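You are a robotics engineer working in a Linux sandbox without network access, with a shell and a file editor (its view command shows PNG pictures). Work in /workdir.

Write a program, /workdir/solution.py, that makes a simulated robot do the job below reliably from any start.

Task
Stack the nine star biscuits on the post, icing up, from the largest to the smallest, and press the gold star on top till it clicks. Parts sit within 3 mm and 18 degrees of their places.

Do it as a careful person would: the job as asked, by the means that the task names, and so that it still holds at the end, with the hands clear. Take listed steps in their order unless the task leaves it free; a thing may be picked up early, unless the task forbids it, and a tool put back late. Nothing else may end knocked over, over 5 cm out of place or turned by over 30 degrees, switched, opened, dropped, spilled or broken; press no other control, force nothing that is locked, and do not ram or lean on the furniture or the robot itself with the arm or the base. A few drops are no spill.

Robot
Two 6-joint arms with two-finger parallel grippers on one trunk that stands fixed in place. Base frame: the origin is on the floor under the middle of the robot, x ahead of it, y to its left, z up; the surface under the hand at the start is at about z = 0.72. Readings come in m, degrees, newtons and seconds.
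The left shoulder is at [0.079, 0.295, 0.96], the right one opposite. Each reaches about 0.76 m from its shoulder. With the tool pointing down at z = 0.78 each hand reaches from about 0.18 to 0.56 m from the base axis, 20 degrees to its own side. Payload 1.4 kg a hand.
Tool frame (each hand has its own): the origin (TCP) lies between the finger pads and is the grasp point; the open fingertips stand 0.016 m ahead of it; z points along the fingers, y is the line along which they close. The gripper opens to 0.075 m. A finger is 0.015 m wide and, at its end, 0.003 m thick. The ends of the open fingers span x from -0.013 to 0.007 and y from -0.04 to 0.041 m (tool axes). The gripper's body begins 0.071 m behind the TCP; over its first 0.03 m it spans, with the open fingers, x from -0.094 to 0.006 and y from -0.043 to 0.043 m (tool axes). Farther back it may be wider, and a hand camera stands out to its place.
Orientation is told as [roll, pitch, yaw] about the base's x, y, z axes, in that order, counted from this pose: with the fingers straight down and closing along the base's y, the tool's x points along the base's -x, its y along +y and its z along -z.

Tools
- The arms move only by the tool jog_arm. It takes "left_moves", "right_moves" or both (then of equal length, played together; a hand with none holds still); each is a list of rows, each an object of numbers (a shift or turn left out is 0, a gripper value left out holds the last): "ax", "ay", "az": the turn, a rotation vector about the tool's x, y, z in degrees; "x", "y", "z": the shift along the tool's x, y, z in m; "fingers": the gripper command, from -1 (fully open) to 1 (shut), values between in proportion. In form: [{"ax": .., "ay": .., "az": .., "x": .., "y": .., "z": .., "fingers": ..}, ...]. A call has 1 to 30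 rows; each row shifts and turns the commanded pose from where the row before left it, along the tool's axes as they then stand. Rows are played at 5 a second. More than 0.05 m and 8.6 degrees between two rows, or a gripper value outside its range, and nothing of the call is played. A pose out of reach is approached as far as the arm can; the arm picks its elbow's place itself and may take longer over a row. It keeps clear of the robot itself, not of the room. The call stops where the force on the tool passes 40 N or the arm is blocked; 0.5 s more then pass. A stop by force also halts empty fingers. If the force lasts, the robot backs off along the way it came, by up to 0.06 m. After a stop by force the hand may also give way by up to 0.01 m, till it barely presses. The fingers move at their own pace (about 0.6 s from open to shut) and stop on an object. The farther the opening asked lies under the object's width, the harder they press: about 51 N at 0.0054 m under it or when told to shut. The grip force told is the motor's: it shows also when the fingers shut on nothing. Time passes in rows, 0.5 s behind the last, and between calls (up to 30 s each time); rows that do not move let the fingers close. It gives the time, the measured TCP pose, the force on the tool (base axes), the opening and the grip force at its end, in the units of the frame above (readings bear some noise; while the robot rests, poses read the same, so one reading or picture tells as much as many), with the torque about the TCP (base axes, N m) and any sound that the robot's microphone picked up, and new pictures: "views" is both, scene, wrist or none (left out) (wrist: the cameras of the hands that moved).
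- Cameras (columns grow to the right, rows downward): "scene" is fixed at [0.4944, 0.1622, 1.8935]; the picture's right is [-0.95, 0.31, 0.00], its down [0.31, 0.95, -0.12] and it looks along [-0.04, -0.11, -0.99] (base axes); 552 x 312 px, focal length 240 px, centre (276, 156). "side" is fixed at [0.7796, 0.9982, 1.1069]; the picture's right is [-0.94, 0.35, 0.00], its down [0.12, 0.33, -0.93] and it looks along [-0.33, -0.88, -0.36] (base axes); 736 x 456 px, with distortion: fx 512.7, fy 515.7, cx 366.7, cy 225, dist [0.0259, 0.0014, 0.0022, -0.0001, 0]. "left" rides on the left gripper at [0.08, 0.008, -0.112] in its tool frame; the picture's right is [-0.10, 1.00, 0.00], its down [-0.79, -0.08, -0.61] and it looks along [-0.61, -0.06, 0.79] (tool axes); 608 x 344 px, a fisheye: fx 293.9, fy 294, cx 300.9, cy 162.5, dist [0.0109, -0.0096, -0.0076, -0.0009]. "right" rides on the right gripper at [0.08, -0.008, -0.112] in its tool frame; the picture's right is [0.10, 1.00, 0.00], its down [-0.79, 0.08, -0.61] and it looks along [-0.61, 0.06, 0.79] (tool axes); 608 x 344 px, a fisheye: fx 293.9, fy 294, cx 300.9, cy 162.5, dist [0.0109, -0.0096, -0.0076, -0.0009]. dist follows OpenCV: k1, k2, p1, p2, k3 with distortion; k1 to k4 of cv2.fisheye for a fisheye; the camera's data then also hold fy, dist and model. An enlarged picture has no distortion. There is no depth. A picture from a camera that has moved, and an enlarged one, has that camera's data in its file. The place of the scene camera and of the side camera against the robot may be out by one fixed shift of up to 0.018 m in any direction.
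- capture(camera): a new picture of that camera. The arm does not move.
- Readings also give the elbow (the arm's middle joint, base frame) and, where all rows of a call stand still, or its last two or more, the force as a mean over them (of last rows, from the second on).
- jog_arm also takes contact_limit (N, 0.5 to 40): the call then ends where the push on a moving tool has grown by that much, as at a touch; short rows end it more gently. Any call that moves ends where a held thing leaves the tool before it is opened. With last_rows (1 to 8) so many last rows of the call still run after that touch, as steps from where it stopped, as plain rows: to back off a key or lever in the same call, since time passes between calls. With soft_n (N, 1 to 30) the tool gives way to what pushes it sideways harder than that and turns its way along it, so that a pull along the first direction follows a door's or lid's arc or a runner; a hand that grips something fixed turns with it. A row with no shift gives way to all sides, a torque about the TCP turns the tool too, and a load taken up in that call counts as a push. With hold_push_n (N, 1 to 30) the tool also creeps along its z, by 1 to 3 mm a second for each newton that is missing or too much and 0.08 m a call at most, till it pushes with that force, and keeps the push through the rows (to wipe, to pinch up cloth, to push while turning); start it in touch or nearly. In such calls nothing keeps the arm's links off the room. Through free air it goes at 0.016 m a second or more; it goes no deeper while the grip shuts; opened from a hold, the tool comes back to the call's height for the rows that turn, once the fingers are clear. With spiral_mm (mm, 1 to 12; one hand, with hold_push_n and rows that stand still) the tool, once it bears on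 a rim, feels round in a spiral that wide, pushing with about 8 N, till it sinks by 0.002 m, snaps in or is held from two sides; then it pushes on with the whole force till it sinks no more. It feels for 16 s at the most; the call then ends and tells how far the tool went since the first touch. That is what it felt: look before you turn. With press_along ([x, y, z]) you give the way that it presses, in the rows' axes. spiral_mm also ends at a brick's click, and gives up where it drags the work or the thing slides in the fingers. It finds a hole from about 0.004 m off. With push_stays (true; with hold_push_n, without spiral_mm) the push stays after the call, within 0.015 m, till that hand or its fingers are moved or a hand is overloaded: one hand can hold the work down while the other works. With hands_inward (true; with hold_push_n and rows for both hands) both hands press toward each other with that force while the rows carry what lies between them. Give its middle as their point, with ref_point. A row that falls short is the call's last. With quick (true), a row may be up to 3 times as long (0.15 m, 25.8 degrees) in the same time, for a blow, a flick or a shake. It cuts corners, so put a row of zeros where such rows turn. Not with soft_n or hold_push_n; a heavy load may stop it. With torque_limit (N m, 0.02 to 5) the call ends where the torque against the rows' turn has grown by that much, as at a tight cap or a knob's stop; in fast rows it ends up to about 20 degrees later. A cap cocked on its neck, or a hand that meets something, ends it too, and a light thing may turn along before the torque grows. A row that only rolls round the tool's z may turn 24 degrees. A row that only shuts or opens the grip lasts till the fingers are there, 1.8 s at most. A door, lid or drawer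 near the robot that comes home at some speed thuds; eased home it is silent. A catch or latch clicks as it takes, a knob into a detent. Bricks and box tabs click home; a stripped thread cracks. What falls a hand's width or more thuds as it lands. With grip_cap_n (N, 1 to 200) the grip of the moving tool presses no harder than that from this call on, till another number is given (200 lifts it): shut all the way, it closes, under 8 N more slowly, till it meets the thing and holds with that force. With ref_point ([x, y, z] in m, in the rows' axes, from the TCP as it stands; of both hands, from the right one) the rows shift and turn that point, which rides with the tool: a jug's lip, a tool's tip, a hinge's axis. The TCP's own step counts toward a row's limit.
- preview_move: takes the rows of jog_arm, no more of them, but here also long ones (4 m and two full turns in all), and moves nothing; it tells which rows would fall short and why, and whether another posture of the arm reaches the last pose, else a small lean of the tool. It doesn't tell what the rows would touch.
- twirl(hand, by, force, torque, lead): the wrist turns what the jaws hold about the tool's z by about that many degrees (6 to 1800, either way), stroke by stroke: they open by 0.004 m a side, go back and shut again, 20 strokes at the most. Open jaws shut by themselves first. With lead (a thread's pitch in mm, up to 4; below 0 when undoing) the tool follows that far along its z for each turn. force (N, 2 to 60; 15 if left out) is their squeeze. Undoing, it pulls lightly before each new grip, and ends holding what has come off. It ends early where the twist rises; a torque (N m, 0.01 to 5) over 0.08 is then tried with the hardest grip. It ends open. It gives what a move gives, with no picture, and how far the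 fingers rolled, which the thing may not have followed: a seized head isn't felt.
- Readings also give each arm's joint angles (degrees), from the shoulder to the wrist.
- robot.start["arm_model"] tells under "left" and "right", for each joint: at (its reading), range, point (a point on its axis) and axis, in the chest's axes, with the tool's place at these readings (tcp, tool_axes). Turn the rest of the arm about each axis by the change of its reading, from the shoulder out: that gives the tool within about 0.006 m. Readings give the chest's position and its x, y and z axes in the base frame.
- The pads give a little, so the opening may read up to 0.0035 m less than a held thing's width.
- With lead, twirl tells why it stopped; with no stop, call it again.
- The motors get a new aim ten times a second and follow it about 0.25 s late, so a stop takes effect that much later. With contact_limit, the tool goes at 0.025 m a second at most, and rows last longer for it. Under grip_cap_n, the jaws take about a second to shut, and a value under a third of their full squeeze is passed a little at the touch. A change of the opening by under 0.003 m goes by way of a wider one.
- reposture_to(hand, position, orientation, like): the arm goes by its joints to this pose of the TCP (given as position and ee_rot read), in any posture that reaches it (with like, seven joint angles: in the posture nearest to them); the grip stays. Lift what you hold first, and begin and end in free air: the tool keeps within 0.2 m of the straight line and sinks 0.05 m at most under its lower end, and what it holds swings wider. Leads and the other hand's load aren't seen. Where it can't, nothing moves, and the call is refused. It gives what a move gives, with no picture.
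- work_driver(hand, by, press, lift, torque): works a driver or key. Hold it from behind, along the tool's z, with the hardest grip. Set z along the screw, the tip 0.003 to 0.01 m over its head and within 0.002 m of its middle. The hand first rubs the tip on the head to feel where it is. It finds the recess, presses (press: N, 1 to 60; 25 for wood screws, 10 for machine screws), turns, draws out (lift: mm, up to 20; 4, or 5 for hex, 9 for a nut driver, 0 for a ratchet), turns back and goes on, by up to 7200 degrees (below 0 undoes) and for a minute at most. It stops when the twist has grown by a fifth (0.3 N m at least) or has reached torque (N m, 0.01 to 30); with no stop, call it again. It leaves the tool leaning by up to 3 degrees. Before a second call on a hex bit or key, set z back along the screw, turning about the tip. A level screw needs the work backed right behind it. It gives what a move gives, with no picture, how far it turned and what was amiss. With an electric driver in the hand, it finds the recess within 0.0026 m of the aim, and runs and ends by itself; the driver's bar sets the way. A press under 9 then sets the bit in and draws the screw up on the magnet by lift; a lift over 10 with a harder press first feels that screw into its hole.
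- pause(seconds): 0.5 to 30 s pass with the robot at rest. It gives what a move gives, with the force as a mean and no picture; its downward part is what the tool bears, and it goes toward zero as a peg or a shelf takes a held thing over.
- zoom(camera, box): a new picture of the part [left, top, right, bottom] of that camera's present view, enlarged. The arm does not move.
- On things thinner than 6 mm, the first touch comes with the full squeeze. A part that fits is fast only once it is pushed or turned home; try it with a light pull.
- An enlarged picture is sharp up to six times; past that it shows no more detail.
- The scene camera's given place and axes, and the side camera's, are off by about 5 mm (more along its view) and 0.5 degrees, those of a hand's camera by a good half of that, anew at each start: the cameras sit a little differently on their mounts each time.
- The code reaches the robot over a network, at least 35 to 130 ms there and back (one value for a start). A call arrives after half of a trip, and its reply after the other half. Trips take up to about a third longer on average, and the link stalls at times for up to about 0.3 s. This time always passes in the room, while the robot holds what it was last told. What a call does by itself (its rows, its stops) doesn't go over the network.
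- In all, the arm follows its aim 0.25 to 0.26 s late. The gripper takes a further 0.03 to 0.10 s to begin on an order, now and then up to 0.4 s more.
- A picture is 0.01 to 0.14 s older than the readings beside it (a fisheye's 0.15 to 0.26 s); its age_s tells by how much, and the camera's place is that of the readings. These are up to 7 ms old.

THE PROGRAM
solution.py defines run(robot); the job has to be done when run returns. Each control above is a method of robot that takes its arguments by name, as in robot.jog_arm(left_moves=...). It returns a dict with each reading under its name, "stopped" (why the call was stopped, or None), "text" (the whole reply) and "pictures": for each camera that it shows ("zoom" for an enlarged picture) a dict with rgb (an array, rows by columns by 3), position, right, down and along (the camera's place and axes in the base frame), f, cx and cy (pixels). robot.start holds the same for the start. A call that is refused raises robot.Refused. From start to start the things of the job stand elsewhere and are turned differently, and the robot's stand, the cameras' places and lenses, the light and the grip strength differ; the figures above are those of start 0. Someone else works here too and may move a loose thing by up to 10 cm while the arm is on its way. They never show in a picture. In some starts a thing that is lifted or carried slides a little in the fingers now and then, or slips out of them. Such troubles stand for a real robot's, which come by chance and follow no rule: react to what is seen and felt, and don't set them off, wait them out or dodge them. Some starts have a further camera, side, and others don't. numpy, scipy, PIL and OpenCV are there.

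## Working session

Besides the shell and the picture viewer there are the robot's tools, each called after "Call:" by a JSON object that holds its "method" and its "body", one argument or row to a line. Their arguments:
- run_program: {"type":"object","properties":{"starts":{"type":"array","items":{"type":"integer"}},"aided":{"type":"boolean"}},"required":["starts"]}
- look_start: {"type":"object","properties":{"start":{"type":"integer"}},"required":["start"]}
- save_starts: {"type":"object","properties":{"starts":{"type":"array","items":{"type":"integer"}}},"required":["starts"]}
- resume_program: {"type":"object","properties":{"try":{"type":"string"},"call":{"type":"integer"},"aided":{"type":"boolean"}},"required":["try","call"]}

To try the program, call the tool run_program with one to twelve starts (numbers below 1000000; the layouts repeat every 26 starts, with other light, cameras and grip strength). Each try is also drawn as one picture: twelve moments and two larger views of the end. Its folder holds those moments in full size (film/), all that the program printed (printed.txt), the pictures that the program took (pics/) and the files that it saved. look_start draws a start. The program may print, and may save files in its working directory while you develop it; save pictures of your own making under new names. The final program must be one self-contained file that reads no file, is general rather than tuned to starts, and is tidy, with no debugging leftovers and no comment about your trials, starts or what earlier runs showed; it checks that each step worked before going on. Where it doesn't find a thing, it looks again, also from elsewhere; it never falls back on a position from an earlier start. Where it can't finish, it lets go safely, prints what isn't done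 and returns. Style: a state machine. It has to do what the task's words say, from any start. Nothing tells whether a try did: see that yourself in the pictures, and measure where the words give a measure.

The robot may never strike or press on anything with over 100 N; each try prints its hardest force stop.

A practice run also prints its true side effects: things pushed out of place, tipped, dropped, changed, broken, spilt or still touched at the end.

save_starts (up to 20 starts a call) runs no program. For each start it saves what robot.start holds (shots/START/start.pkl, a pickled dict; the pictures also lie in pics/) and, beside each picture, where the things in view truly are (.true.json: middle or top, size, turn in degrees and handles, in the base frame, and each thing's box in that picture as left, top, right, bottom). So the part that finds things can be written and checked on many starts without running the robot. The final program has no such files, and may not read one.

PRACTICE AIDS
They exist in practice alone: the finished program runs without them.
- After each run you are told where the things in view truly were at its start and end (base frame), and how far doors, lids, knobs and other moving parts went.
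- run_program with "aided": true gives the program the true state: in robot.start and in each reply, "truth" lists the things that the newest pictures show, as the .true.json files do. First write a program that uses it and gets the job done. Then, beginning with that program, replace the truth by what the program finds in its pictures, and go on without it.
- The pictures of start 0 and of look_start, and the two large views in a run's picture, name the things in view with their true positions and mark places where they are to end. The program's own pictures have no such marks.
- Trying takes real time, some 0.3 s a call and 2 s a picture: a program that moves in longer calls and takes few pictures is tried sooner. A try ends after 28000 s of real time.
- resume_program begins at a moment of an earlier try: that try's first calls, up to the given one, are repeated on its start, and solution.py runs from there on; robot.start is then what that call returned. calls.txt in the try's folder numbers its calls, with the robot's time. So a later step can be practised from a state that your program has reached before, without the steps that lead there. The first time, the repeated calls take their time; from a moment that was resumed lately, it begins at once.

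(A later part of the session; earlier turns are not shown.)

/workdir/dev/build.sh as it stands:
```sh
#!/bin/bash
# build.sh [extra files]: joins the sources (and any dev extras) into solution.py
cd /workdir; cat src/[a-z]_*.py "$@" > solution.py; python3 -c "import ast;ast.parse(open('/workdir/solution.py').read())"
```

```bash
cd /workdir; cat src/f_table.py src/g_grips.py src/e_see.py
```

```text
# ---------------------------------------------------------------- what lies on the table

def hand_spheres():
    """The hand behind its fingertips as balls (x, y, z, radius) in the tool's frame."""
    fingers = [(0, 0, 0.0, 0.008), (-0.006, 0, -0.016, 0.013), (-0.014, 0, -0.035, 0.021), (-0.04, 0, -0.04, 0.018)]
    body = [(x, y, z, 0.022) for x in (-0.016, -0.044, -0.072) for y in (-0.026, 0, 0.026) for z in (-0.072, -0.1, -0.13)]
    camera = [(0.08, y, -0.114, 0.012) for y in (-0.008, 0.008)] + [(x, 0, -0.116, 0.012) for x in (0.02, 0.04, 0.06)]
    return np.array(fingers + body + camera)


HAND, FINGER_BALLS = hand_spheres(), 4
TRUNK_FRONT, TRUNK_SIDE, TRUNK_TOP = 0.175, 0.45, 0.885


class Table:
    """What is known of the things on the table, in the terms of the arms' readings."""

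    def __init__(self):
        self.stand, self.count = None, 0
        self.biscuits, self.bare = [], []
        self.fresh = False      # no part has been gone for since the lists were made
        self.shunned = []       # ways that did not work for the part that is due

    def survey(self, robot, parts=True):
        """Finds the stand and lists the parts anew: the overhead camera's whole picture shows where to enlarge it."""
        wide = View(robot.capture(camera="scene")["pictures"]["scene"])

        def enlarged(pose):
            box = wide.box(wide.project(pose.p)[0], wide.size / 10)
            return View(robot.zoom(camera="scene", box=box)["pictures"]["zoom"], wide.pose)

        self.take_stand(enlarged(self.stand) if self.count else wide)
        if parts:
            self.biscuits, self.bare, self.fresh = [], [], True
            for spot in spots_in(wide)[:16]:
                known = any(apart(spot.pose, patch.pose) < 0.025 for patch in self.biscuits + self.bare)
                if not known and not self.on_stand(spot):
                    self.take_parts(enlarged(spot.pose))

    def take_stand(self, view):
        base = base_in(view, self.stand if self.count else None)
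        if base and (self.stand is None or apart(base, self.stand) > 0.03):
            self.stand = Pose(base.p, (self.stand or base).rot)

    def take_parts(self, view):
        """Adds the loose parts in a picture; of two patches at one place the larger, which is less hidden, counts."""
        for listed, patches in zip((self.biscuits, self.bare), parts_in(view)):
            patches, listed[:] = sorted(listed + patches, key=lambda patch: -patch.area), []
            for patch in patches:
                if not self.on_stand(patch) and all(apart(patch.pose, other.pose) > 0.03 for other in listed):
                    listed.append(patch)

    def take_missing(self, view):
        """Adds what is missing from a slanting picture, in which sizes are too rough to tell ranks."""
        if self.stand is None:
            self.take_stand(view)
        known = [patch.pose for patch in self.biscuits] + [self.stand] * bool(self.count)
        icings, bare = ([patch for patch in patches if all(apart(patch.pose, pose) > 0.06 for pose in known)]
                        for patches in parts_in(view))
        if self.count == COUNT:
            self.bare += bare
        elif icings and self.next_part() is None:
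            self.biscuits.append(min(icings, key=lambda patch: abs(patch.rank - self.count)))
            self.biscuits[-1].rank = self.count

    def on_stand(self, patch):
        return self.stand is not None and apart(patch.pose, self.stand) < (BASE_RADIUS + 0.004 if self.count else 0.03)

    def next_part(self):
        """The largest biscuit, if all are in sight or its size is the one that is due; at last the gold star."""
        if self.count == COUNT:
            return self.star()
        nearest = min(self.biscuits, key=lambda patch: abs(patch.rank - self.count), default=None)
        if len(self.biscuits) == COUNT - self.count:
            return min(self.biscuits, key=lambda patch: patch.rank)
        return nearest if nearest and abs(nearest.rank - self.count) < 0.55 else None

    def star(self):
        likely = [patch for patch in self.bare if 0.00015 < patch.area < 0.0013 and patch.glow > 0.35]
        return max(likely, key=lambda patch: patch.glow, default=None)

    def clearance(self, arm, pose, joints, floor, but):
        """The least gap between an arm and the trunk, the sheets' rims or the things on the table, but for one of them."""
        things = [(self.stand.p, BASE_RADIUS, BASE_TOP), (self.stand.p, POST_RADIUS, POST_TOP)]
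        things += [(self.stand.p, tip_radius(rank), stack_top(rank + 1)) for rank in range(self.count)]
        things += [(patch.pose.p, tip_radius(patch.rank), THICK + 0.004) for patch in self.biscuits if patch is not but]
        things += [(patch.pose.p, 0.025, STAR_HEIGHT + 0.004) for patch in [self.star()] if patch and patch is not but]
        links = arm.chain.forward(joints)[1][2:]
        along = np.vstack([np.linspace(start, end, 6) for start, end in zip(links, links[1:])])
        middles, radii = np.vstack([pose(HAND[:, :3]), along]), np.r_[HAND[:, 3], np.full(len(along), 0.04)]
        gaps = [np.maximum(np.hypot(*(middles - place)[:, :2].T) - radius, middles[:, 2] - floor - top) - radii
                for place, radius, top in things]
        gaps.append(np.max([middles[:, 0] - TRUNK_FRONT, np.abs(middles[:, 1]) - TRUNK_SIDE, middles[:, 2] - TRUNK_TOP], axis=0) - radii)
        return min(np.min(gaps), (middles[:, 2] - floor - RIM - radii)[FINGER_BALLS:].min())

    def cost(self, arm, poses, floor, but=None):
        """How ill an arm goes through some poses, with the table at a height; infinite if it can't."""
        total, joints = 0.0, None
        for pose in poses:
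            joints = arm.solve(pose, joints)
            gap = -1 if joints is None else self.clearance(arm, pose, joints, floor, but)
            if gap < 0.003:
                return np.inf
            total += arm.chain.strain(joints) + 3 * max(0.0, 1 - gap / 0.02) ** 2
        azimuth = azimuth_of(poses[0].rot[:, 2])
        return total / len(poses) + sum(way.arm is arm and abs(wrap(way.azimuth - azimuth)) < 15 for way in self.shunned)


# ---------------------------------------------------------------- ways to take a part

HOLE_DEPTH, HOLE_SPREAD = 0.005, 0.0105
HOOK_DEPTH, EASY_REACH = 0.002, 0.675
STAR_OPENING = 0.045

# The hand comes along an azimuth and leans forward. For a far part it also rolls, which lifts its
# camera off the table, and stops short of the part's middle.
Way = namedtuple("Way", "arm azimuth lean roll short", defaults=(0.0, 0.0))


def in_hole(biscuit, way):
    """The hand with its shut fingertips in a biscuit's hole."""
    twice = np.radians(2 * way.lean)
    back, down = 0.0012 + HOLE_DEPTH * np.cos(twice), HOLE_DEPTH * np.sin(twice)
    return hand_pose(biscuit.p - back * heading(way.azimuth) - down * UP, way.azimuth, way.lean)


def hooked(biscuit, way):
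    """The rolled hand with the lowest corner of its shut fingertips in a biscuit's hole."""
    pose = hand_pose(biscuit.p - way.short * heading(way.azimuth) - HOOK_DEPTH * UP, way.azimuth, way.lean, way.roll)
    return pose.shifted(pose.rot[:, 1] * np.sign(pose.rot[2, 1]) * FINGERTIP_SPREAD)


def on_star(star, way):
    """The hand with its pads at the gold star's plate, clear of the socket."""
    rot = hand_pose(np.zeros(3), way.azimuth, way.lean, way.roll).rot
    along = heading(way.azimuth + wrap(star.yaw - way.azimuth, 180))
    return Pose(star.p + UP * (0.033 + 0.05 * way.short) - way.short * along - rot @ PAD, rot)


def between_pads(star, hand):
    """The gold star's pose in the tool's frame once the closing fingers have turned it flat."""
    star = hand.inverse() @ star
    across = np.array([0.0, np.sign(star.rot[1, 1]), 0.0])
    flat = Pose(PAD, aligning(star.rot[:, 1], across)) @ star.shifted(-PAD)
    return Pose(flat.p * (1, 0, 1), flat.rot)


def overlooking(part, way):
    return before(hand_pose(part.p, way.azimuth, way.lean), way, way.short, 0.075)


def before(pose, way, back=0.02, rise=0.05):
    """Where the hand stops to look before it goes on to a pose."""
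    return pose.shifted(UP * rise - back * heading(way.azimuth))


def cheapest(offers, cost_of):
    """Of (cost, way) pairs, the way that costs least with a further cost added; None if none will do."""
    least, best = np.inf, None
    for cost, way in sorted(offers, key=lambda offer: offer[0]):
        if cost < least and (cost := cost + cost_of(way)) < least:
            least, best = cost, way
    return best


def way_to_post(table, arm, lean):
    """The cost and the way of bringing a biscuit to the post along one of the post's corners."""
    stand = table.stand
    nearest = stand.yaw + 60 * np.floor((arm.bearing(stand) - stand.yaw) / 60)
    ways = [Way(arm, azimuth, lean) for azimuth in (nearest, nearest + 60)]
    costs = [table.cost(arm, [in_hole(Pose(stand(UP * (POST_TOP + z))), way) for z in (0.06, 0.025)], stand.p[2]) for way in ways]
    return min(costs), ways[int(np.argmin(costs))]


def way_to_pin(table, way):
    """The cost and the way of bringing the gold star, held as in a way, to the pin."""
    stand, offers = table.stand, []
    for aside in (0, -20, 20):
        turned = way._replace(azimuth=way.arm.bearing(stand) + aside)
        poses = [on_star(Pose.flat(stand(UP * z), turned.azimuth), turned) for z in (STAR_SEAT, POST_TOP + 0.02)]
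        offers.append((table.cost(way.arm, poses, stand.p[2]) + abs(aside) / 40, turned))
    return min(offers, key=lambda offer: offer[0])


def way_to_look(table, part, arms):
    """The best way to look at a part from above."""
    offers = [(((lean - 36) / 15) ** 2 + abs(aside) / 100 + 5 * back, Way(arm, arm.bearing(part.pose) + aside, lean, short=back))
              for arm, lean, aside, back in itertools.product(arms, (36, 46, 54), (0, -35, 35), (0.03, 0.06, 0.09))]
    return cheapest(offers, lambda way: table.cost(way.arm, [overlooking(part.pose, way)], TABLE))


def way_to_biscuit(table, part, arms, busy, azimuth=None):
    """The best way to take the next biscuit by its hole, along one of the hole's corners and rather near an azimuth."""
    biscuit, offers = part.pose, []
    corner = biscuit.yaw + hole_turn(table.count)
    for arm, lean in itertools.product(arms, (30, 36, 42, 48, 52)):
        if arm.distance(biscuit) < 0.72:
            fixed = way_to_post(table, arm, lean)[0] + ((lean - 41) / 10) ** 2 + 0.3 * (arm is not busy)
            nearest = arm.bearing(biscuit) + wrap(corner - arm.bearing(biscuit), 60)
            for askew, sixth in itertools.product((0, -10, 10, -20, 20), (0, -1, 1)):
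                way = Way(arm, nearest + 60 * sixth + askew, lean)
                offers.append((fixed + (askew / 14) ** 2 + 2 * (azimuth is not None and abs(way.azimuth - azimuth) > 25), way))
    return cheapest(offers, lambda way: table.cost(
        way.arm, [in_hole(biscuit, way), before(in_hole(biscuit, way), way)], biscuit.p[2] - THICK, part))


def way_to_hook(table, part, arm):
    """The best way to hook a far biscuit's hole: the steeper the finger's underside, the better it holds."""
    biscuit = part.pose
    choices = itertools.product(range(50, 67, 2), (-30, 30, -45, 45, -60, 60, -72, 72), (0.003, 0.005), (0, -15, 15))
    offers = [((lean + 17 * np.sin(np.radians(abs(roll)))) / 2 + 200 * short + abs(aside) / 30,
               Way(arm, arm.bearing(biscuit) + aside, lean, roll, short)) for lean, roll, short, aside in choices]

    def cost_of(way):
        hook = hooked(biscuit, way)
        poses = [hook, before(hook, way, 0.0, 0.025), before(hook, way, 0.03, 0.0)]
        return table.cost(arm, poses, biscuit.p[2] - THICK, part)
    return cheapest(offers, cost_of)


def pull_for(table, part, way, slant):
    """The shift that draws a hooked biscuit nearer, slanting to the side that has more room."""
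    def room(shift):
        others = [patch.pose for patch in table.biscuits + table.bare if patch is not part] + [table.stand]
        return min(0.12, *(apart(part.pose.shifted(shift), other) for other in others)) - 0.1 * way.arm.distance(part.pose.shifted(shift))
    distance = np.clip(way.arm.distance(part.pose) - EASY_REACH, 0.02, 0.035)
    return max((-distance * heading(way.azimuth + side * slant) for side in (1, -1)), key=room)


def way_to_star(table, part, arms, busy):
    """The best way to take the gold star by its flat sides; closing fingers turn it to suit them."""
    star, offers = part.pose, []
    for arm, lean in itertools.product(arms, (24, 32, 40, 48, 54, 58, 62, 66)):
        if arm.distance(star) < 0.78:
            fixed = way_to_pin(table, Way(arm, 0.0, lean))[0] + ((lean - 36) / 15) ** 2 + 0.3 * (arm is not busy)
            stretches = itertools.product((0, -30, 30, -45, 45), (0.0, 0.008, 0.014, 0.018, 0.022)) if lean > 50 else [(0, 0.0)]
            for (roll, short), aside in itertools.product(stretches, range(-30, 31, 10) if lean > 50 else range(-100, 101, 10)):
                way = Way(arm, arm.bearing(star) + aside, lean, roll, short)
                askew = np.degrees(np.arccos(min(1.0, abs(on_star(star, way).rot[:, 1] @ star.rot[:, 1]))))
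                if askew < 65:
                    offers.append((fixed + (askew / 25) ** 2 + 200 * short + abs(roll) / 30, way))
    return cheapest(offers, lambda way: table.cost(
        way.arm, [on_star(star, way), before(on_star(star, way), way, 0.03, 0.04)], star.p[2], part))


# ---------------------------------------------------------------- finding the parts

COARSE, FINE = (24, 16, 10, 6, 4, 3), (10, 6, 4, 3)
LOOSE = (0.02, 0.02, 0.02, 6, 6, 10)
SIXTHS = range(-30, 30, 6)
RISES = (0.0, 0.012, -0.012, 0.024, 0.034, -0.024)
WORK_AREA = np.array([(0.15, -0.67), (0.88, 0.67)])


def icing_part(view, rank, place=Pose()):
    return flat_outline([(place(start), place(end)) for start, end in icing_edges(rank)]), view.colours.green, 0.3


def best_of(fits):
    return max(fits, key=lambda result: result.shares[0] * min(result.points[0], 150))


def find_biscuit(view, rank, guess, reach, hidden):
    """The pose of the biscuit of a rank, icing up, within a reach of a guess; None if it isn't there."""
    parts = [icing_part(view, rank)]
    found = fit(view, parts, guess, LOOSE, COARSE, hidden)
    for rise in RISES:
        if not found.holds(0.88, 150):
            start = scan(view, view.colours.green, icing_star(rank), guess.shifted(UP * rise), reach, SIXTHS, hidden)
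            found = best_of([found, fit(view, parts, start, LOOSE, COARSE, hidden)])
    near = length(found.pose.p - guess.p) < 1.5 * reach + 0.015
    return found.pose if near and found.holds(0.7, 100) else None


def find_held_biscuit(view, rank, guess, hidden):
    """The pose of a biscuit that hangs on the fingertips, where it may have swung; its icing shows nearly edge-on."""
    parts, found = [icing_part(view, rank)], Fit(guess)
    for swing in (0, -10, 10, -20, 20):
        if not found.holds(0.62, 110):
            start = Pose(guess.p, spin(swing * view.pose.rot[:, 0]) @ guess.rot)
            found = best_of([found, fit(view, parts, start, (0.0005, 0.0005, 0.0005, 8, 8, 8), COARSE, hidden)])
    return found.pose if found.holds(0.48, 100) else None


def rank_of(view, rank, pose, hidden):
    """A rank, or its neighbour if that suits a biscuit clearly better: all holes are of one size and turned by turns."""
    def share(other):
        start = Pose(view.pose.p + (pose.p - view.pose.p) * tip_radius(other) / tip_radius(rank), pose.rot)
        return fit(view, [icing_part(view, other)], start, LOOSE, FINE, hidden).shares[0] + 0.08 * (other == rank)
    return max(range(max(rank - 1, 0), min(rank + 2, COUNT)), key=share)


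def fit_stand(view, count, guess, reach, hidden):
    """Fits the top of so many biscuits, whose hole gives the yaw, and the post unless they cover it."""
    top = Pose(UP * stack_top(count)) if count == 0 else seat(count - 1)
    post = (silhouette(post_shape(top.p[2]), 200), view.colours.baked, 2.0)
    if count == 0:
        main, polygon, turns = (silhouette(BASE_SHAPE), view.colours.red, 0.3), ring(BASE_RADIUS, 0.0, 48), [0]
    else:
        main, polygon, turns = icing_part(view, count - 1, top), icing_star(count - 1), SIXTHS

    def fit_from(start):
        sway = (*LOOSE[:5], 10 if count else 0.01)
        rough = fit(view, [main], start, sway, COARSE, hidden)
        return fit(view, [main] + [post] * (count < COUNT), rough.pose, sway, (16, *FINE), hidden, start)

    found = fit_from(guess)
    for rise in RISES:
        if not found.holds(0.8, 150):
            start = scan(view, main[1], polygon, (guess @ top).shifted(UP * rise), reach, turns, hidden)
            found = best_of([found, fit_from(start @ top.inverse())])
    return found if found.holds(0.6, 100) and (count == COUNT or found.shares[1] > 0.25) else None


def find_stand(view, count, guess, reach, hidden):
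    found = fit_stand(view, count, guess, reach, hidden)
    return found and found.pose


def find_pin(view, count, stand, hidden):
    """Corrects a good guess of the stand from the top of the post, which tells little of its distance."""
    top = Pose(UP * POST_TOP)
    pieces = [top.inverse()(piece) for piece in post_shape(max(stack_top(count) + 0.003, 0.09))]
    parts = [(silhouette(pieces, 300), view.colours.baked, 2.0)]
    guess = stand @ top
    starts = [guess.shifted(aside * view.pose.rot[:, 0]) for aside in (0.0, -0.006, 0.006, -0.012, 0.012)]
    fits = [fit(view, parts, start, (0.001, 0.001, 0.001, 0.5, 0.5, 10), COARSE, hidden) for start in starts]
    found = max(fits, key=lambda result: result.points[0] * result.shares[0])
    return found.pose @ top.inverse() if found.holds(0.55, 50) else None


def post_aside(view, count, stand, hidden):
    """How far the post's shaft shows to the side of where it is expected, as a shift; None if it doesn't show."""
    parts = [(silhouette(post_shape(max(stack_top(count) + 0.003, 0.07)), 300), view.colours.baked, 2.0)]
    side = np.cross(UP, heading(azimuth_of(stand.p - view.pose.p)))
    fits = [fit(view, parts, stand.shifted(aside * side), (0.001, 0.001, 0.001, 0.05, 0.05, 10), COARSE, hidden)
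            for aside in (0.0, -0.004, 0.004)]
    found = max(fits, key=lambda result: result.points[0])
    return side * (side @ (found.pose(UP * POST_TOP) - stand(UP * POST_TOP))) if found.holds(0.4, 20) else None


def post_yaw(view, stand, hidden):
    """The bare post's yaw, from its six-sided foot on the base."""
    foot = [np.vstack([ring(POST_RADIUS, BASE_TOP + z, 6) for z in (0.0, POST_SHOULDER - BASE_TOP)])]
    parts = [(silhouette(foot, 1500), view.colours.baked, 0.3)]
    fits = [fit(view, parts, stand @ Pose.flat((0, 0, 0), turn), (0.001, 0.001, 0.001, 0.2, 0.2, 15), COARSE, hidden)
            for turn in range(0, 60, 15)]
    found = max(fits, key=lambda result: result.points[0])
    return found.pose.yaw if found.holds(0.5, 40) else None


def find_star(view, guess, reach, hidden, turns=(0,), turn_sway=20):
    """The gold star's pose within a reach of a guess, turned by about one of the given angles."""
    gold = view.colours.gold
    guesses = [Pose(guess.p, spin(UP * turn) @ guess.rot) for turn in turns]
    starts = guesses + [sweep(view, gold, STAR_SHAPE, guess, reach) for guess in guesses if reach]
    found = best_of(fit(view, [(silhouette(STAR_SHAPE), gold, 0.4)], start, (0.02, 0.02, 0.02, 3, 3, turn_sway), COARSE, hidden)
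                    for start in starts)
    return found.pose if found.holds(0.45, 60) else None


class Patch:
    """A patch of a picture taken as lying level at a height: its pose as a six-pointed star, its area,
    how golden it is and the rank, as a fraction, of the biscuit whose icing is this large."""

    def __init__(self, view, pixels, z):
        points = view.on_level(pixels, z)
        depths = (points - view.pose.p) @ view.pose.rot[:, 2]
        areas = depths ** 3 / (view.f ** 2 * abs(view.pose.p[2] - z))
        middle, self.area = np.average(points, axis=0, weights=areas), areas.sum()
        self.glow = float(np.percentile(view.colours.gold[tuple(pixels.astype(int).T[::-1])], 80))
        around = (points - middle)[:, :2] @ [1, 1j]
        sixfold = np.sum(areas * around ** 6 / (np.abs(around) ** 3 + 1e-12))
        self.pose = Pose.flat(middle, np.degrees(np.angle(sixfold)) / 6)
        self.rank = (0.05735 - np.sqrt((self.area + 0.0004) / 1.61)) / 0.004155


def work_area_in(view):
    columns, rows = np.meshgrid(*(np.arange(size) + 0.5 for size in view.size))
    places = view.on_level(np.c_[columns.ravel(), rows.ravel()], TABLE + THICK)[:, :2]
    return np.all((places > WORK_AREA[0]) & (places < WORK_AREA[1]), axis=1).reshape(rows.shape)


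def base_in(view, near=None):
    """Where the stand's red base shows, if it does: bare, or else between the biscuits' points near a known place."""
    red = ndimage.binary_opening(work_area_in(view) & (view.colours.red > 0) & (view.colours.red_ratio > 0.5))
    patches = [view.on_level(pixels, TABLE + BASE_TOP)[:, :2] for pixels in blobs(red, 12)]
    if near is not None:
        patches = [points for points in patches if length(points.mean(axis=0) - near.p[:2]) < 0.17]
    largest = max(patches, key=len, default=None)
    if largest is None:
        return None
    together = np.vstack([points for points in patches if length(points.mean(axis=0) - largest.mean(axis=0)) < 0.11])
    middle, radius = cv2.minEnclosingCircle(together.astype(np.float32))
    return Pose((*middle, TABLE)) if 0.6 < radius / BASE_RADIUS < 1.4 else None


def spots_in(view):
    """The patches of a small picture that may be biscuits or the gold star, the strongest in colour first."""
    spots = [(-view.colours.tinted[tuple(pixels.astype(int).T[::-1])].max(), index, Patch(view, pixels, TABLE + THICK))
             for index, pixels in enumerate(blobs(work_area_in(view) & (view.colours.tinted > 0), 5))]
    return [patch for *_, patch in sorted(spots) if patch.area < 0.03]


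def parts_in(view):
    """What lies wholly in a sharp picture: biscuits' icing, and gold or baked things without icing."""
    inside = work_area_in(view)
    green, red, gold = (inside & (field > 0) for field in (view.colours.green, view.colours.red, view.colours.gold))
    icings = [Patch(view, pixels, TABLE + THICK + 0.002) for pixels in blobs(green, 60) if view.contains(pixels, 2).all()]
    bare = [Patch(view, pixels, TABLE + THICK + 0.006) for pixels in blobs(ndimage.binary_closing(gold | green | red), 40)
            if view.contains(pixels, 2).all() and (green | red)[tuple(pixels.astype(int).T[::-1])].mean() < 0.1]
    return [patch for patch in icings if -1.5 < patch.rank < COUNT + 1], bare
```

```bash
cd /workdir; cat src/c_vision.py; cat dev/x_stuck.py dev/x1.py
```

```text
# ---------------------------------------------------------------- pictures

class View:
    """A picture with its camera; `pose` has the axes right, down and along."""

    def __init__(self, picture, pose=None):
        self.rgb = picture["rgb"]
        self.pose = pose or Pose(picture["position"], Rotation.from_matrix(
            np.column_stack([picture[axis] for axis in ("right", "down", "along")])).as_matrix())
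        self.f, self.centre = picture["f"], np.array([picture["cx"], picture["cy"]])
        self.fisheye = picture["dist"] if picture.get("model") == "fisheye" else None
        self.size = np.array(self.rgb.shape[1::-1])
        self._colours = None

    def project(self, points):
        local = (np.atleast_2d(points) - self.pose.p) @ self.pose.rot
        if self.fisheye is None:
            return local[:, :2] / np.maximum(local[:, 2:], 1e-3) * self.f + self.centre
        off = np.maximum(np.hypot(local[:, 0], local[:, 1]), 1e-9)
        angle = np.arctan2(off, local[:, 2])
        bent = angle * np.polyval([*self.fisheye[::-1], 1.0], np.minimum(angle, 1.2) ** 2)
        return local[:, :2] * (bent / off)[:, None] * self.f + self.centre

    def rays(self, pixels):
        """Directions through pixels of a picture without distortion."""
        pixels = np.atleast_2d(pixels)
        return np.c_[(pixels - self.centre) / self.f, np.ones(len(pixels))] @ self.pose.rot.T

    def on_level(self, pixels, z):
        rays = self.rays(pixels)
        return self.pose.p + rays * ((z - self.pose.p[2]) / np.minimum(rays[:, 2:], -1e-3))

    def box(self, middle, halves):
        """The box within the picture that is nearest to the one asked for."""
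        halves = np.minimum(halves, self.size / 2).astype(int)
        middle = np.clip(np.round(middle), halves, self.size - halves).astype(int)
        return np.r_[middle - halves, middle + halves].tolist()

    def contains(self, pixels, margin=0):
        return np.all((pixels >= margin) & (pixels <= self.size - margin), axis=-1)

    @property
    def colours(self):
        if self._colours is None:
            self._colours = Colours(self.rgb)
        return self._colours


class Colours:
    """Maps of a picture that are above zero where a material shows, whatever the light's tint."""

    def __init__(self, rgb):
        self.smooth = cv2.GaussianBlur(rgb.astype(np.float32), (0, 0), 0.8)
        logs = np.log(self.smooth + 8)
        red, blue = logs[..., 0] - logs[..., 1], logs[..., 2] - logs[..., 1]
        self.light = self.smooth.mean(axis=2)
        grey = (np.abs(red - 0.05) < 0.2) & (np.abs(blue + 0.05) < 0.22) & (self.light > 50)
        if grey.mean() > 0.03:
            red, blue = red - np.median(red[grey]), blue - np.median(blue[grey])
        self.red_ratio, self.blue_ratio = red, blue
        self.green = -0.22 - red
        self.red = np.minimum(red + blue - 0.1, red - 0.12)
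        self.baked = np.minimum(np.minimum(red - blue - 0.3, 0.25 * red - blue - 0.2), np.minimum(2 * red, -2 * blue - 0.2))
        self.gold = np.minimum(red - blue - 0.35, 3 * red)
        self.tinted = -0.2 - blue


def sample(image, pixels):
    """Bilinear values of an image at an array (rows, columns, 2) of pixel places."""
    pixels = (pixels - 0.5).astype(np.float32)
    return cv2.remap(image, pixels[..., 0], pixels[..., 1], cv2.INTER_LINEAR, borderMode=cv2.BORDER_REPLICATE)


def blobs(mask, least):
    """The pixel places of each connected patch of at least so many pixels."""
    labels, _ = ndimage.label(mask)
    for number, box in enumerate(ndimage.find_objects(labels), 1):
        rows, columns = np.nonzero(labels[box] == number)
        if len(rows) >= least:
            yield np.c_[columns + box[1].start, rows + box[0].start] + 0.5


# ---------------------------------------------------------------- fitting models to pictures

def hulls_of(view, pose, pieces):
    """Each convex piece's outline in the picture: its corners and their pixels."""
    outlines = []
    for corners in pieces:
        pixels = view.project(pose(corners))
        order = cv2.convexHull(pixels.astype(np.float32), returnPoints=False)[:, 0]
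        outlines.append((corners[order], pixels[order]))
    return outlines


def normals_of(steps):
    return np.c_[steps[:, 1], -steps[:, 0]] / np.maximum(np.hypot(steps[:, 0], steps[:, 1]), 1e-9)[:, None]


def covered(pixels, hulls, margin):
    """Which pixels lie in one of the convex outlines, each grown by a margin."""
    inside = np.zeros(len(pixels), bool)
    for _, corners in hulls:
        normals = normals_of(np.roll(corners, -1, axis=0) - corners)
        inside |= (pixels @ normals.T - (corners * normals).sum(axis=1)).max(axis=1) < margin
    return inside


def silhouette(pieces, count=400):
    """The outline of a body made of convex pieces, as `fit` takes it."""
    def outline(view, pose):
        hulls = hulls_of(view, pose, pieces)
        steps = [np.roll(pixels, -1, axis=0) - pixels for _, pixels in hulls]
        pitch = max(2.0, sum(np.hypot(*step.T).sum() for step in steps) / count / 1.5)
        points, normals = [], []
        for index, ((corners, _), step) in enumerate(zip(hulls, steps)):
            run = np.r_[0, np.cumsum(np.hypot(*step.T))]
            places = np.arange(pitch / 2, run[-1], pitch)
            edge = np.searchsorted(run, places) - 1
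            part = ((places - run[edge]) / (run[edge + 1] - run[edge]))[:, None]
            on_edge = corners[edge] * (1 - part) + np.roll(corners, -1, axis=0)[edge] * part
            normal = normals_of(step[edge])
            free = ~covered(view.project(pose(on_edge)) + 2 * normal, hulls[:index] + hulls[index + 1:], 0.5)
            points.append(on_edge[free])
            normals.append(normal[free])
        return np.vstack(points), np.vstack(normals)
    return outline


def flat_outline(edges, per_edge=20):
    """The outline of straight edges (start, end) of a face that lies to their left, seen from above."""
    part = np.linspace(0, 1, per_edge)[None, :, None]
    starts, ends = np.array(edges)[:, :1], np.array(edges)[:, 1:]
    points = (starts * (1 - part) + ends * part).reshape(-1, 3)
    ahead = points + np.repeat(ends[:, 0] - starts[:, 0], per_edge, axis=0) * 0.01

    def outline(view, pose):
        return points, normals_of(view.project(pose(points)) - view.project(pose(ahead)))
    return outline


def edge_offsets(field, pixels, normals, reach):
    """How far out along each normal the nearest fall of the field through zero lies (nan: none)."""
    places = np.arange(-reach - 4, reach + 4.1, 0.5)
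    values = sample(field, pixels[:, None] + places[None, :, None] * normals[:, None])
    falls = (values[:, :-1] > 0) & (values[:, 1:] <= 0) & (np.abs(places[:-1]) <= reach)
    nearest = np.where(falls, np.abs(places[:-1] + 0.25), np.inf).argmin(axis=1)
    rows = np.arange(len(pixels))
    high, low = values[rows, nearest], values[rows, nearest + 1]
    offsets = places[nearest] + 0.5 * high / np.maximum(high - low, 1e-6)
    return np.where(falls[rows, nearest], offsets, np.nan)


def sharpened(view, pixels, normals, offsets):
    """Moves the offsets to where the colour is half way between the two sides."""
    places = np.arange(-2.5, 2.6, 0.5)
    known = np.nan_to_num(offsets)
    colours = sample(view.colours.smooth, pixels[:, None] + (known[:, None] + places)[..., None] * normals[:, None])
    change = colours[:, -1] - colours[:, 0]
    slope = np.maximum((np.diff(colours, axis=1) * change[:, None]).sum(axis=2), 0) ** 2
    return offsets + slope @ (places[:-1] + 0.25) / np.maximum(slope.sum(axis=1), 1e-9)


class Fit:
    """A fitted pose; for each part, the count of outline points that met an edge and their share of those in view."""

    def __init__(self, pose, points=(0,), shares=(0.0,)):
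        self.pose, self.points, self.shares = pose, points, shares

    def holds(self, share, points):
        return self.shares[0] >= share and self.points[0] >= points


def fit(view, parts, guess, sway, reaches, hidden=(), prior=None):
    """Fits a model's outlines to the edges in a picture.

    parts: (outline, field, slack); an outline may show wider or narrower by about slack pixels.
    sway: how far the pose may lie from the prior (the guess if none is given): three lengths,
    then three angles. reaches: how many pixels to search in each round. hidden: convex outlines
    of what stands in front.
    """
    pose, prior, widening = guess, prior or guess, np.zeros(len(parts))
    stiffness = 1 / np.r_[sway[:3], np.radians(sway[3:]), [slack for *_, slack in parts]] ** 2
    for reach in reaches:
        points, normals, targets, owners = [], [], [], []
        for index, (outline, field, _) in enumerate(parts):
            corners, normal = outline(view, pose)
            pixels = view.project(pose(corners)) + widening[index] * normal
            seen = view.contains(pixels, 4) & ~covered(pixels, hidden, 4)
            if seen.any():
                corners, normal, pixels = corners[seen], normal[seen], pixels[seen]
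                offsets = sharpened(view, pixels, normal, edge_offsets(field, pixels, normal, reach))
                points.append(corners)
                normals.append(normal)
                targets.append((pixels * normal).sum(axis=1) + offsets)
                owners.append(np.eye(len(parts))[np.full(len(corners), index)])
        if sum(np.isfinite(target).sum() for target in targets) < 12:
            return Fit(pose)
        in_view = np.vstack(owners).sum(axis=0)
        found = np.isfinite(np.concatenate(targets))
        points, normals, targets, owners = (np.concatenate(rows)[found] for rows in (points, normals, targets, owners))
        for width in np.maximum(0.5, reach * np.array([0.6, 0.35, 0.2, 0.12])):
            placed = pose(points)
            pixels = view.project(placed)
            errors = targets - owners @ widening - (pixels * normals).sum(axis=1)
            slopes = np.column_stack([((view.project(placed + 1e-5 * axis) - pixels) * normals).sum(axis=1) / 1e-5
                                      for axis in np.eye(3)])
            slopes = np.c_[slopes, np.cross(placed - pose.p, slopes), owners]
            weights = 1 / (1 + (errors / width) ** 2) ** 2 / max(width, 1.0) ** 2
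            strayed = np.r_[pose.p - prior.p, np.radians(turn_of(pose.rot @ prior.rot.T)), widening]
            step = np.linalg.solve(slopes.T @ (slopes * weights[:, None]) + np.diag(stiffness),
                                   slopes.T @ (errors * weights) - stiffness * strayed)
            pose, widening = Pose(pose.p + step[:3], spin(np.degrees(step[3:6])) @ pose.rot), widening + step[6:]
    met = owners[np.abs(errors) < 1.2].sum(axis=0)
    return Fit(pose, met, met / np.maximum(in_view, 1))


def scan(view, field, polygon, guess, reach, turns, hidden=()):
    """Slides and turns a level polygon about a guess; gives the pose where it covers the field best."""
    pitch = 0.001
    half = int(np.linalg.norm(polygon, axis=1).max() / pitch) + 5
    span = int(reach / pitch)
    x, y = np.meshgrid(*[np.arange(-half - span, half + span + 1) * pitch] * 2)
    pixels = view.project(guess.p + np.c_[x.ravel(), y.ravel(), np.zeros(x.size)])
    known = (view.contains(pixels) & ~covered(pixels, hidden, 0)).reshape(x.shape)
    level = (np.sign(sample(field, pixels.reshape(*x.shape, 2))) * known).astype(np.float32)
    trials = []
    for turn in turns:
        inside = np.zeros((2 * half + 1,) * 2, np.float32)
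        corners = Pose.flat((0, 0, 0), guess.yaw + turn)(polygon)[:, :2] / pitch + half
        cv2.fillPoly(inside, [np.round(corners * 16).astype(np.int32)], 1.0, shift=4)
        pattern = 2 * inside - cv2.dilate(inside, cv2.getStructuringElement(cv2.MORPH_ELLIPSE, (9, 9)))
        _, score, _, place = cv2.minMaxLoc(cv2.matchTemplate(level, pattern, cv2.TM_CCORR))
        trials.append((score, turn, place))
    _, turn, place = max(trials)
    return Pose.flat(guess.p + np.r_[np.array(place) - span, 0] * pitch, guess.yaw + turn)


def sweep(view, field, pieces, guess, reach):
    """Slides a body across the line of sight, at a few distances; gives the pose where it covers the field best."""
    shrink = 4
    span = int(view.f * reach / length(guess.p - view.pose.p) / shrink)
    level = cv2.resize(np.sign(field), None, fx=1 / shrink, fy=1 / shrink, interpolation=cv2.INTER_AREA)
    trials = []
    for scale in (0.8, 0.9, 1.0, 1.12, 1.25):
        pose = Pose(view.pose.p + scale * (guess.p - view.pose.p), guess.rot)
        inside = np.zeros_like(level)
        for _, corners in hulls_of(view, pose, pieces):
            cv2.fillConvexPoly(inside, np.round(corners / shrink).astype(np.int32), 1.0)
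        pattern = 2 * inside - cv2.dilate(inside, np.ones((9, 9)))
        _, score, _, place = cv2.minMaxLoc(cv2.matchTemplate(np.pad(level, span), pattern, cv2.TM_CCORR))
        ray = view.rays(view.project(pose.p) + shrink * (np.array(place) - span))[0]
        trials.append((score / (np.abs(pattern).sum() + 1), Pose(view.pose.p + ray * length(pose.p - view.pose.p) / length(ray), guess.rot)))
    return max(trials, key=lambda trial: trial[0])[1]



def tell(J,label):
    r=J.robot.capture(camera='side') if 'side' in J.robot.start['pictures'] else J.robot.capture(camera='scene')
    r2=J.robot.capture(camera=J.arm.side)
    T={(t['name'],tuple(t['centre'])):t for t in r['truth']+r2['truth']}.values()
    near=lambda s:min([t for t in T if s in t['name']],key=lambda t:length(np.array(t['centre'])-J.part.pose.p),default=None)
    f=lambda t:t and (t['centre'],t['yaw'],t['tilt'],t['foot_top_z'])
    a=J.arm
    print(f'> {label} open {a.opening*1000:.1f} F',np.array(a.reply[a.side+'_wrist_force']),'M',a.reply[a.side+'_moment'],'lag',(a.aim.p-a.reading.p)*1000,f'{a.aim.angle_to(a.reading):.1f}',f(near('iced')),f(near('sheet')))
def about(pose,point,turn): return Pose(point,spin(turn))@pose.shifted(-point)
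def goto_biscuit(robot,rank=5):
    J=Job(Counted(robot));J.prepare();J.survey();J.inspect()
    J.table.biscuits=[p for p in J.table.biscuits if p.rank>rank-0.5];J.table.count=rank
    s=J.choose()
    while s!=J.pick: s=s()
    return J
def grip(J,spread=HOLE_SPREAD):
    arm, way = J.arm, J.way
    arm.set_opening(0.0)
    arm.reach(before(in_hole(J.part.pose, way), way, 0.0, 0.016), 0.1, 0.003, 1)
    J.see_biscuit(0.02)
    g = in_hole(J.part.pose, way)
    arm.reach(g, 0.03, 0.0009, 5)
    arm.set_opening(spread)
    return g
def run(robot):
    J=goto_biscuit(robot);a=J.arm
    for k in range(4):
        g=grip(J);tell(J,'gripped')
        for i in range(3): a.slide(g.shifted(UP*0.012),0.03)
        tell(J,'lifted')
        for i in range(5):
            a.note(robot.pause(seconds=30));tell(J,f'{k} {i*30+30}s')
            if not J.holding(): break
        a.reach(g,0.02,0.001,3);a.set_opening(0.002);a.slide(g.shifted(UP*0.03));tell(J,'down');J.see_biscuit(0.03)
```

```bash
cd /workdir; dev/build.sh dev/wrap.py; wc -l solution.py; ls runs | tail -30 | tr '\n' ' '
```

```text
1646 solution.py
024_start26 024_start27 025_start28 025_start31 025_start35 025_start40 025_start45 025_start52 026_start32 026_start36 026_start54 026_start57 026_start66 026_start71 027_start55 027_start56 027_start59 027_start60 027_start61 027_start63 027_start64 027_start65 027_start67 027_start68 027_start69 027_start70 028_start60 029_start60 030_start60 031_start60 
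```

Call:
{"method": "run_program", "body": {
  "starts": [46,47,48,49,50,51]
}}

```text
start 46: the program ran to its end; ended at 402 s after 287 calls; force stops 0; side effects: none; picture: runs/032_start46/film.png
truly, at the start (base frame, m): iced star biscuit middle [0.47, -0.073, 0.73], turned -71.0 degrees; iced star biscuit middle [0.534, 0.481, 0.73], turned -35.0 degrees; iced star biscuit middle [0.6, 0.258, 0.73], turned -75.0 degrees; iced star biscuit middle [0.479, -0.225, 0.73], turned -44.0 degrees; iced star biscuit middle [0.378, -0.317, 0.73], turned -39.0 degrees; iced star biscuit middle [0.509, 0.352, 0.73], turned -71.0 degrees; iced star biscuit middle [0.621, 0.383, 0.73], turned -68.0 degrees; iced star biscuit middle [0.417, -0.484, 0.726], turned 110.0 degrees; iced star biscuit middle [0.345, 0.19, 0.726], turned -47.0 degrees; gold star finial middle [0.625, -0.379, 0.743], turned 21.0 degrees; baking sheet middle [0.432, -0.188, 0.724], turned -91.0 degrees; cake pillar middle [0.445, -0.845, 0.794], turned -90.0 degrees; cake pillar middle [0.445, -0.895, 0.794], turned -90.0 degrees
truly, at the end (base frame, m): iced star biscuit middle [0.47, 0.08, 0.742], turned -86.0 degrees; iced star biscuit middle [0.47, 0.08, 0.754], turned -83.0 degrees; iced star biscuit middle [0.47, 0.08, 0.766], turned -84.0 degrees; iced star biscuit middle [0.47, 0.08, 0.778], turned -28.0 degrees; iced star biscuit middle [0.47, 0.08, 0.79], turned -32.0 degrees; iced star biscuit middle [0.47, 0.08, 0.802], turned -90.0 degrees; iced star biscuit middle [0.47, 0.08, 0.814], turned -93.0 degrees; iced star biscuit middle [0.47, 0.08, 0.826], turned 150.0 degrees; iced star biscuit middle [0.47, 0.08, 0.838], turned -89.0 degrees;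 gold star finial middle [0.47, 0.08, 0.871], turned 42.0 degrees
54s    !! thud None
91s    !! thud None
388s    !! snap None
395s The nine biscuits are stacked and the gold star has clicked.
402s end 402.1 287

start 47: the program ran to its end; ended at 428 s after 286 calls; force stops 0; side effects: none; picture: runs/032_start47/film.png
truly, at the start (base frame, m): iced star biscuit middle [0.471, -0.188, 0.73], turned -50.0 degrees; iced star biscuit middle [0.519, 0.418, 0.73], turned -149.0 degrees; iced star biscuit middle [0.629, 0.198, 0.73], turned -66.0 degrees; iced star biscuit middle [0.535, -0.326, 0.73], turned -22.0 degrees; iced star biscuit middle [0.474, -0.448, 0.73], turned -18.0 degrees; iced star biscuit middle [0.524, 0.276, 0.73], turned -62.0 degrees; iced star biscuit middle [0.306, 0.025, 0.726], turned 179.0 degrees; iced star biscuit middle [0.353, -0.196, 0.73], turned -174.0 degrees; iced star biscuit middle [0.649, 0.003, 0.726], turned 175.0 degrees; gold star finial middle [0.449, -0.33, 0.747], turned -17.0 degrees; baking sheet middle [0.477, -0.308, 0.724], turned -70.0 degrees; biscuit tree stand middle [0.52, -0.02, 0.79], turned -90.0 degrees; baking sheet middle [0.578, 0.292, 0.724], turned -85.0 degrees
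truly, at the end (base frame, m): iced star biscuit middle [0.52, -0.02, 0.742], turned -32.0 degrees; iced star biscuit middle [0.52, -0.02, 0.754], turned 151.0 degrees; iced star biscuit middle [0.52, -0.02, 0.766], turned -92.0 degrees; iced star biscuit middle [0.52, -0.02, 0.778], turned 22.0 degrees; iced star biscuit middle [0.52, -0.02, 0.79], turned 36.0 degrees; iced star biscuit middle [0.52, -0.02, 0.802], turned -98.0 degrees; iced star biscuit middle [0.52, -0.02, 0.814], turned -144.0 degrees; iced star biscuit middle [0.52, -0.02, 0.826], turned -150.0 degrees; iced star biscuit middle [0.521, -0.02, 0.838], turned 150.0 degrees; gold star finial middle [0.52, -0.02, 0.871], turned 31.0 degrees
54s    !! thud None
93s    !! thud None
415s    !! snap None
421s The nine biscuits are stacked and the gold star has clicked.
428s end 427.8 286

start 48: the program ran to its end; ended at 415 s after 289 calls; force stops 0; side effects: none; picture: runs/032_start48/film.png
truly, at the start (base frame, m): iced star biscuit middle [0.641, 0.034, 0.726], turned 141.0 degrees; iced star biscuit middle [0.439, 0.513, 0.73], turned -24.0 degrees; iced star biscuit middle [0.545, 0.306, 0.73], turned -65.0 degrees; iced star biscuit middle [0.588, -0.184, 0.73], turned 84.0 degrees; iced star biscuit middle [0.494, -0.362, 0.73], turned -37.0 degrees; iced star biscuit middle [0.438, 0.381, 0.73], turned -60.0 degrees; iced star biscuit middle [0.543, 0.433, 0.73], turned -57.0 degrees; iced star biscuit middle [0.356, -0.069, 0.726], turned 1.0 degrees; iced star biscuit middle [0.671, 0.2, 0.726], turned -22.0 degrees; gold star finial middle [0.317, -0.236, 0.743], turned -132.0 degrees; biscuit tree stand middle [0.47, 0.08, 0.79], turned -90.0 degrees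; baking sheet middle [0.491, 0.399, 0.724], turned -84.0 degrees; baking sheet middle [0.544, -0.231, 0.724], turned -89.0 degrees
truly, at the end (base frame, m): iced star biscuit middle [0.47, 0.08, 0.742], turned 141.0 degrees; iced star biscuit middle [0.47, 0.08, 0.754], turned -87.0 degrees; iced star biscuit middle [0.47, 0.08, 0.766], turned -82.0 degrees; iced star biscuit middle [0.47, 0.08, 0.778], turned 86.0 degrees; iced star biscuit middle [0.47, 0.08, 0.79], turned 22.0 degrees; iced star biscuit middle [0.47, 0.08, 0.802], turned -85.0 degrees; iced star biscuit middle [0.47, 0.08, 0.814], turned -91.0 degrees; iced star biscuit middle [0.47, 0.08, 0.826], turned 32.0 degrees; iced star biscuit middle [0.47, 0.08, 0.838], turned -31.0 degrees; gold star finial middle [0.47, 0.08, 0.871], turned -138.0 degrees
58s    !! thud None
93s    !! thud None
402s    !! snap None
408s The nine biscuits are stacked and the gold star has clicked.
415s end 415.2 289

start 49: the program ran to its end; ended at 406 s after 270 calls; force stops 0; side effects: none; picture: runs/032_start49/film.png
truly, at the start (base frame, m): iced star biscuit middle [0.467, -0.084, 0.73], turned 153.0 degrees; iced star biscuit middle [0.434, 0.526, 0.73], turned -27.0 degrees; iced star biscuit middle [0.529, 0.314, 0.73], turned -68.0 degrees; iced star biscuit middle [0.568, -0.232, 0.73], turned -43.0 degrees; iced star biscuit middle [0.468, -0.325, 0.73], turned -38.0 degrees; iced star biscuit middle [0.623, 0.135, 0.726], turned 130.0 degrees; iced star biscuit middle [0.534, 0.44, 0.73], turned -60.0 degrees; iced star biscuit middle [0.288, -0.191, 0.726], turned 64.0 degrees; iced star biscuit middle [0.668, 0.245, 0.726], turned -90.0 degrees; gold star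 finial middle [0.681, -0.275, 0.743], turned 128.0 degrees; biscuit tree stand middle [0.47, 0.08, 0.79], turned -90.0 degrees; baking sheet middle [0.48, 0.409, 0.724], turned -87.0 degrees; baking sheet middle [0.52, -0.195, 0.724], turned -90.0 degrees; cake pillar middle [0.445, -0.845, 0.794], turned -90.0 degrees
truly, at the end (base frame, m): iced star biscuit middle [0.47, 0.08, 0.742], turned 157.0 degrees; iced star biscuit middle [0.47, 0.08, 0.754], turned -83.0 degrees; iced star biscuit middle [0.47, 0.08, 0.766], turned -97.0 degrees; iced star biscuit middle [0.47, 0.08, 0.778], turned -28.0 degrees; iced star biscuit middle [0.47, 0.08, 0.79], turned -30.0 degrees; iced star biscuit middle [0.47, 0.08, 0.802], turned 150.0 degrees; iced star biscuit middle [0.47, 0.08, 0.814], turned -90.0 degrees; iced star biscuit middle [0.47, 0.08, 0.826], turned 149.0 degrees; iced star biscuit middle [0.47, 0.08, 0.838], turned -89.0 degrees; gold star finial middle [0.47, 0.08, 0.871], turned -137.0 degrees
56s    !! thud None
93s    !! thud None
392s    !! snap None
398s The nine biscuits are stacked and the gold star has clicked.
406s end 405.7 270

start 50: the program ran to its end; ended at 378 s after 278 calls; force stops 0; side effects: none; picture: runs/032_start50/film.png
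truly, at the start (base frame, m): iced star biscuit middle [0.497, -0.088, 0.73], turned 89.0 degrees; iced star biscuit middle [0.481, 0.474, 0.73], turned -31.0 degrees; iced star biscuit middle [0.563, 0.257, 0.73], turned -71.0 degrees; iced star biscuit middle [0.416, -0.29, 0.73], turned 174.0 degrees; iced star biscuit middle [0.295, -0.333, 0.726], turned -42.0 degrees; iced star biscuit middle [0.346, 0.245, 0.726], turned 75.0 degrees; iced star biscuit middle [0.596, 0.379, 0.73], turned -90.0 degrees; iced star biscuit middle [0.383, -0.193, 0.73], turned -67.0 degrees; iced star biscuit middle [0.596, 0.106, 0.726], turned -43.0 degrees; gold star finial middle [0.605, -0.438, 0.743], turned -39.0 degrees; biscuit tree stand middle [0.47, 0.08, 0.79], turned -90.0 degrees; baking sheet middle [0.446, -0.214, 0.724], turned -89.0 degrees; baking sheet middle [0.52, 0.355, 0.724], turned -90.0 degrees
truly, at the end (base frame, m): iced star biscuit middle [0.47, 0.08, 0.742], turned 86.0 degrees; iced star biscuit middle [0.47, 0.08, 0.754], turned -94.0 degrees; iced star biscuit middle [0.47, 0.08, 0.766], turned -99.0 degrees; iced star biscuit middle [0.47, 0.08, 0.778], turned -153.0 degrees; iced star biscuit middle [0.47, 0.08, 0.79], turned -90.0 degrees; iced star biscuit middle [0.47, 0.08, 0.802], turned 30.0 degrees; iced star biscuit middle [0.47, 0.08, 0.814], turned -149.0 degrees; iced star biscuit middle [0.47, 0.08, 0.826], turned -30.0 degrees; iced star biscuit middle [0.47, 0.08, 0.838], turned -29.0 degrees; gold star finial middle [0.47, 0.08, 0.871], turned 44.0 degrees
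53s    !! thud None
84s    !! thud None
365s    !! snap None
371s The nine biscuits are stacked and the gold star has clicked.
378s end 378.3 278

start 51: the program ran to its end; ended at 390 s after 258 calls; force stops 0; side effects: none; picture: runs/032_start51/film.png
truly, at the start (base frame, m): iced star biscuit middle [0.689, 0.036, 0.726], turned -57.0 degrees; iced star biscuit middle [0.517, 0.472, 0.73], turned -25.0 degrees; iced star biscuit middle [0.62, 0.264, 0.73], turned -65.0 degrees; iced star biscuit middle [0.474, -0.182, 0.73], turned -158.0 degrees; iced star biscuit middle [0.534, -0.32, 0.73], turned 45.0 degrees; iced star biscuit middle [0.33, 0.181, 0.726], turned 114.0 degrees; iced star biscuit middle [0.619, 0.391, 0.73], turned -58.0 degrees; iced star biscuit middle [0.324, -0.193, 0.726], turned -100.0 degrees; iced star biscuit middle [0.514, 0.206, 0.73], turned -78.0 degrees; gold star finial middle [0.548, -0.46, 0.743], turned -36.0 degrees; biscuit tree stand middle [0.47, 0.08, 0.79], turned -90.0 degrees; baking sheet middle [0.567, 0.358, 0.724], turned -84.0 degrees; baking sheet middle [0.531, -0.203, 0.724], turned -92.0 degrees
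truly, at the end (base frame, m): iced star biscuit middle [0.47, 0.08, 0.742], turned -89.0 degrees; iced star biscuit middle [0.47, 0.08, 0.754], turned -93.0 degrees; iced star biscuit middle [0.47, 0.08, 0.766], turned -98.0 degrees; iced star biscuit middle [0.47, 0.08, 0.778], turned -150.0 degrees; iced star biscuit middle [0.47, 0.08, 0.79], turned 85.0 degrees; iced star biscuit middle [0.47, 0.08, 0.802], turned 88.0 degrees; iced star biscuit middle [0.47, 0.08, 0.814], turned -92.0 degrees; iced star biscuit middle [0.47, 0.08, 0.826], turned -30.0 degrees; iced star biscuit middle [0.47, 0.08, 0.838], turned -89.0 degrees; gold star finial middle [0.47, 0.08, 0.871], turned 43.0 degrees
60s    !! thud None
92s    !! thud None
376s    !! snap None
383s The nine biscuits are stacked and the gold star has clicked.
390s end 390.2 258
```

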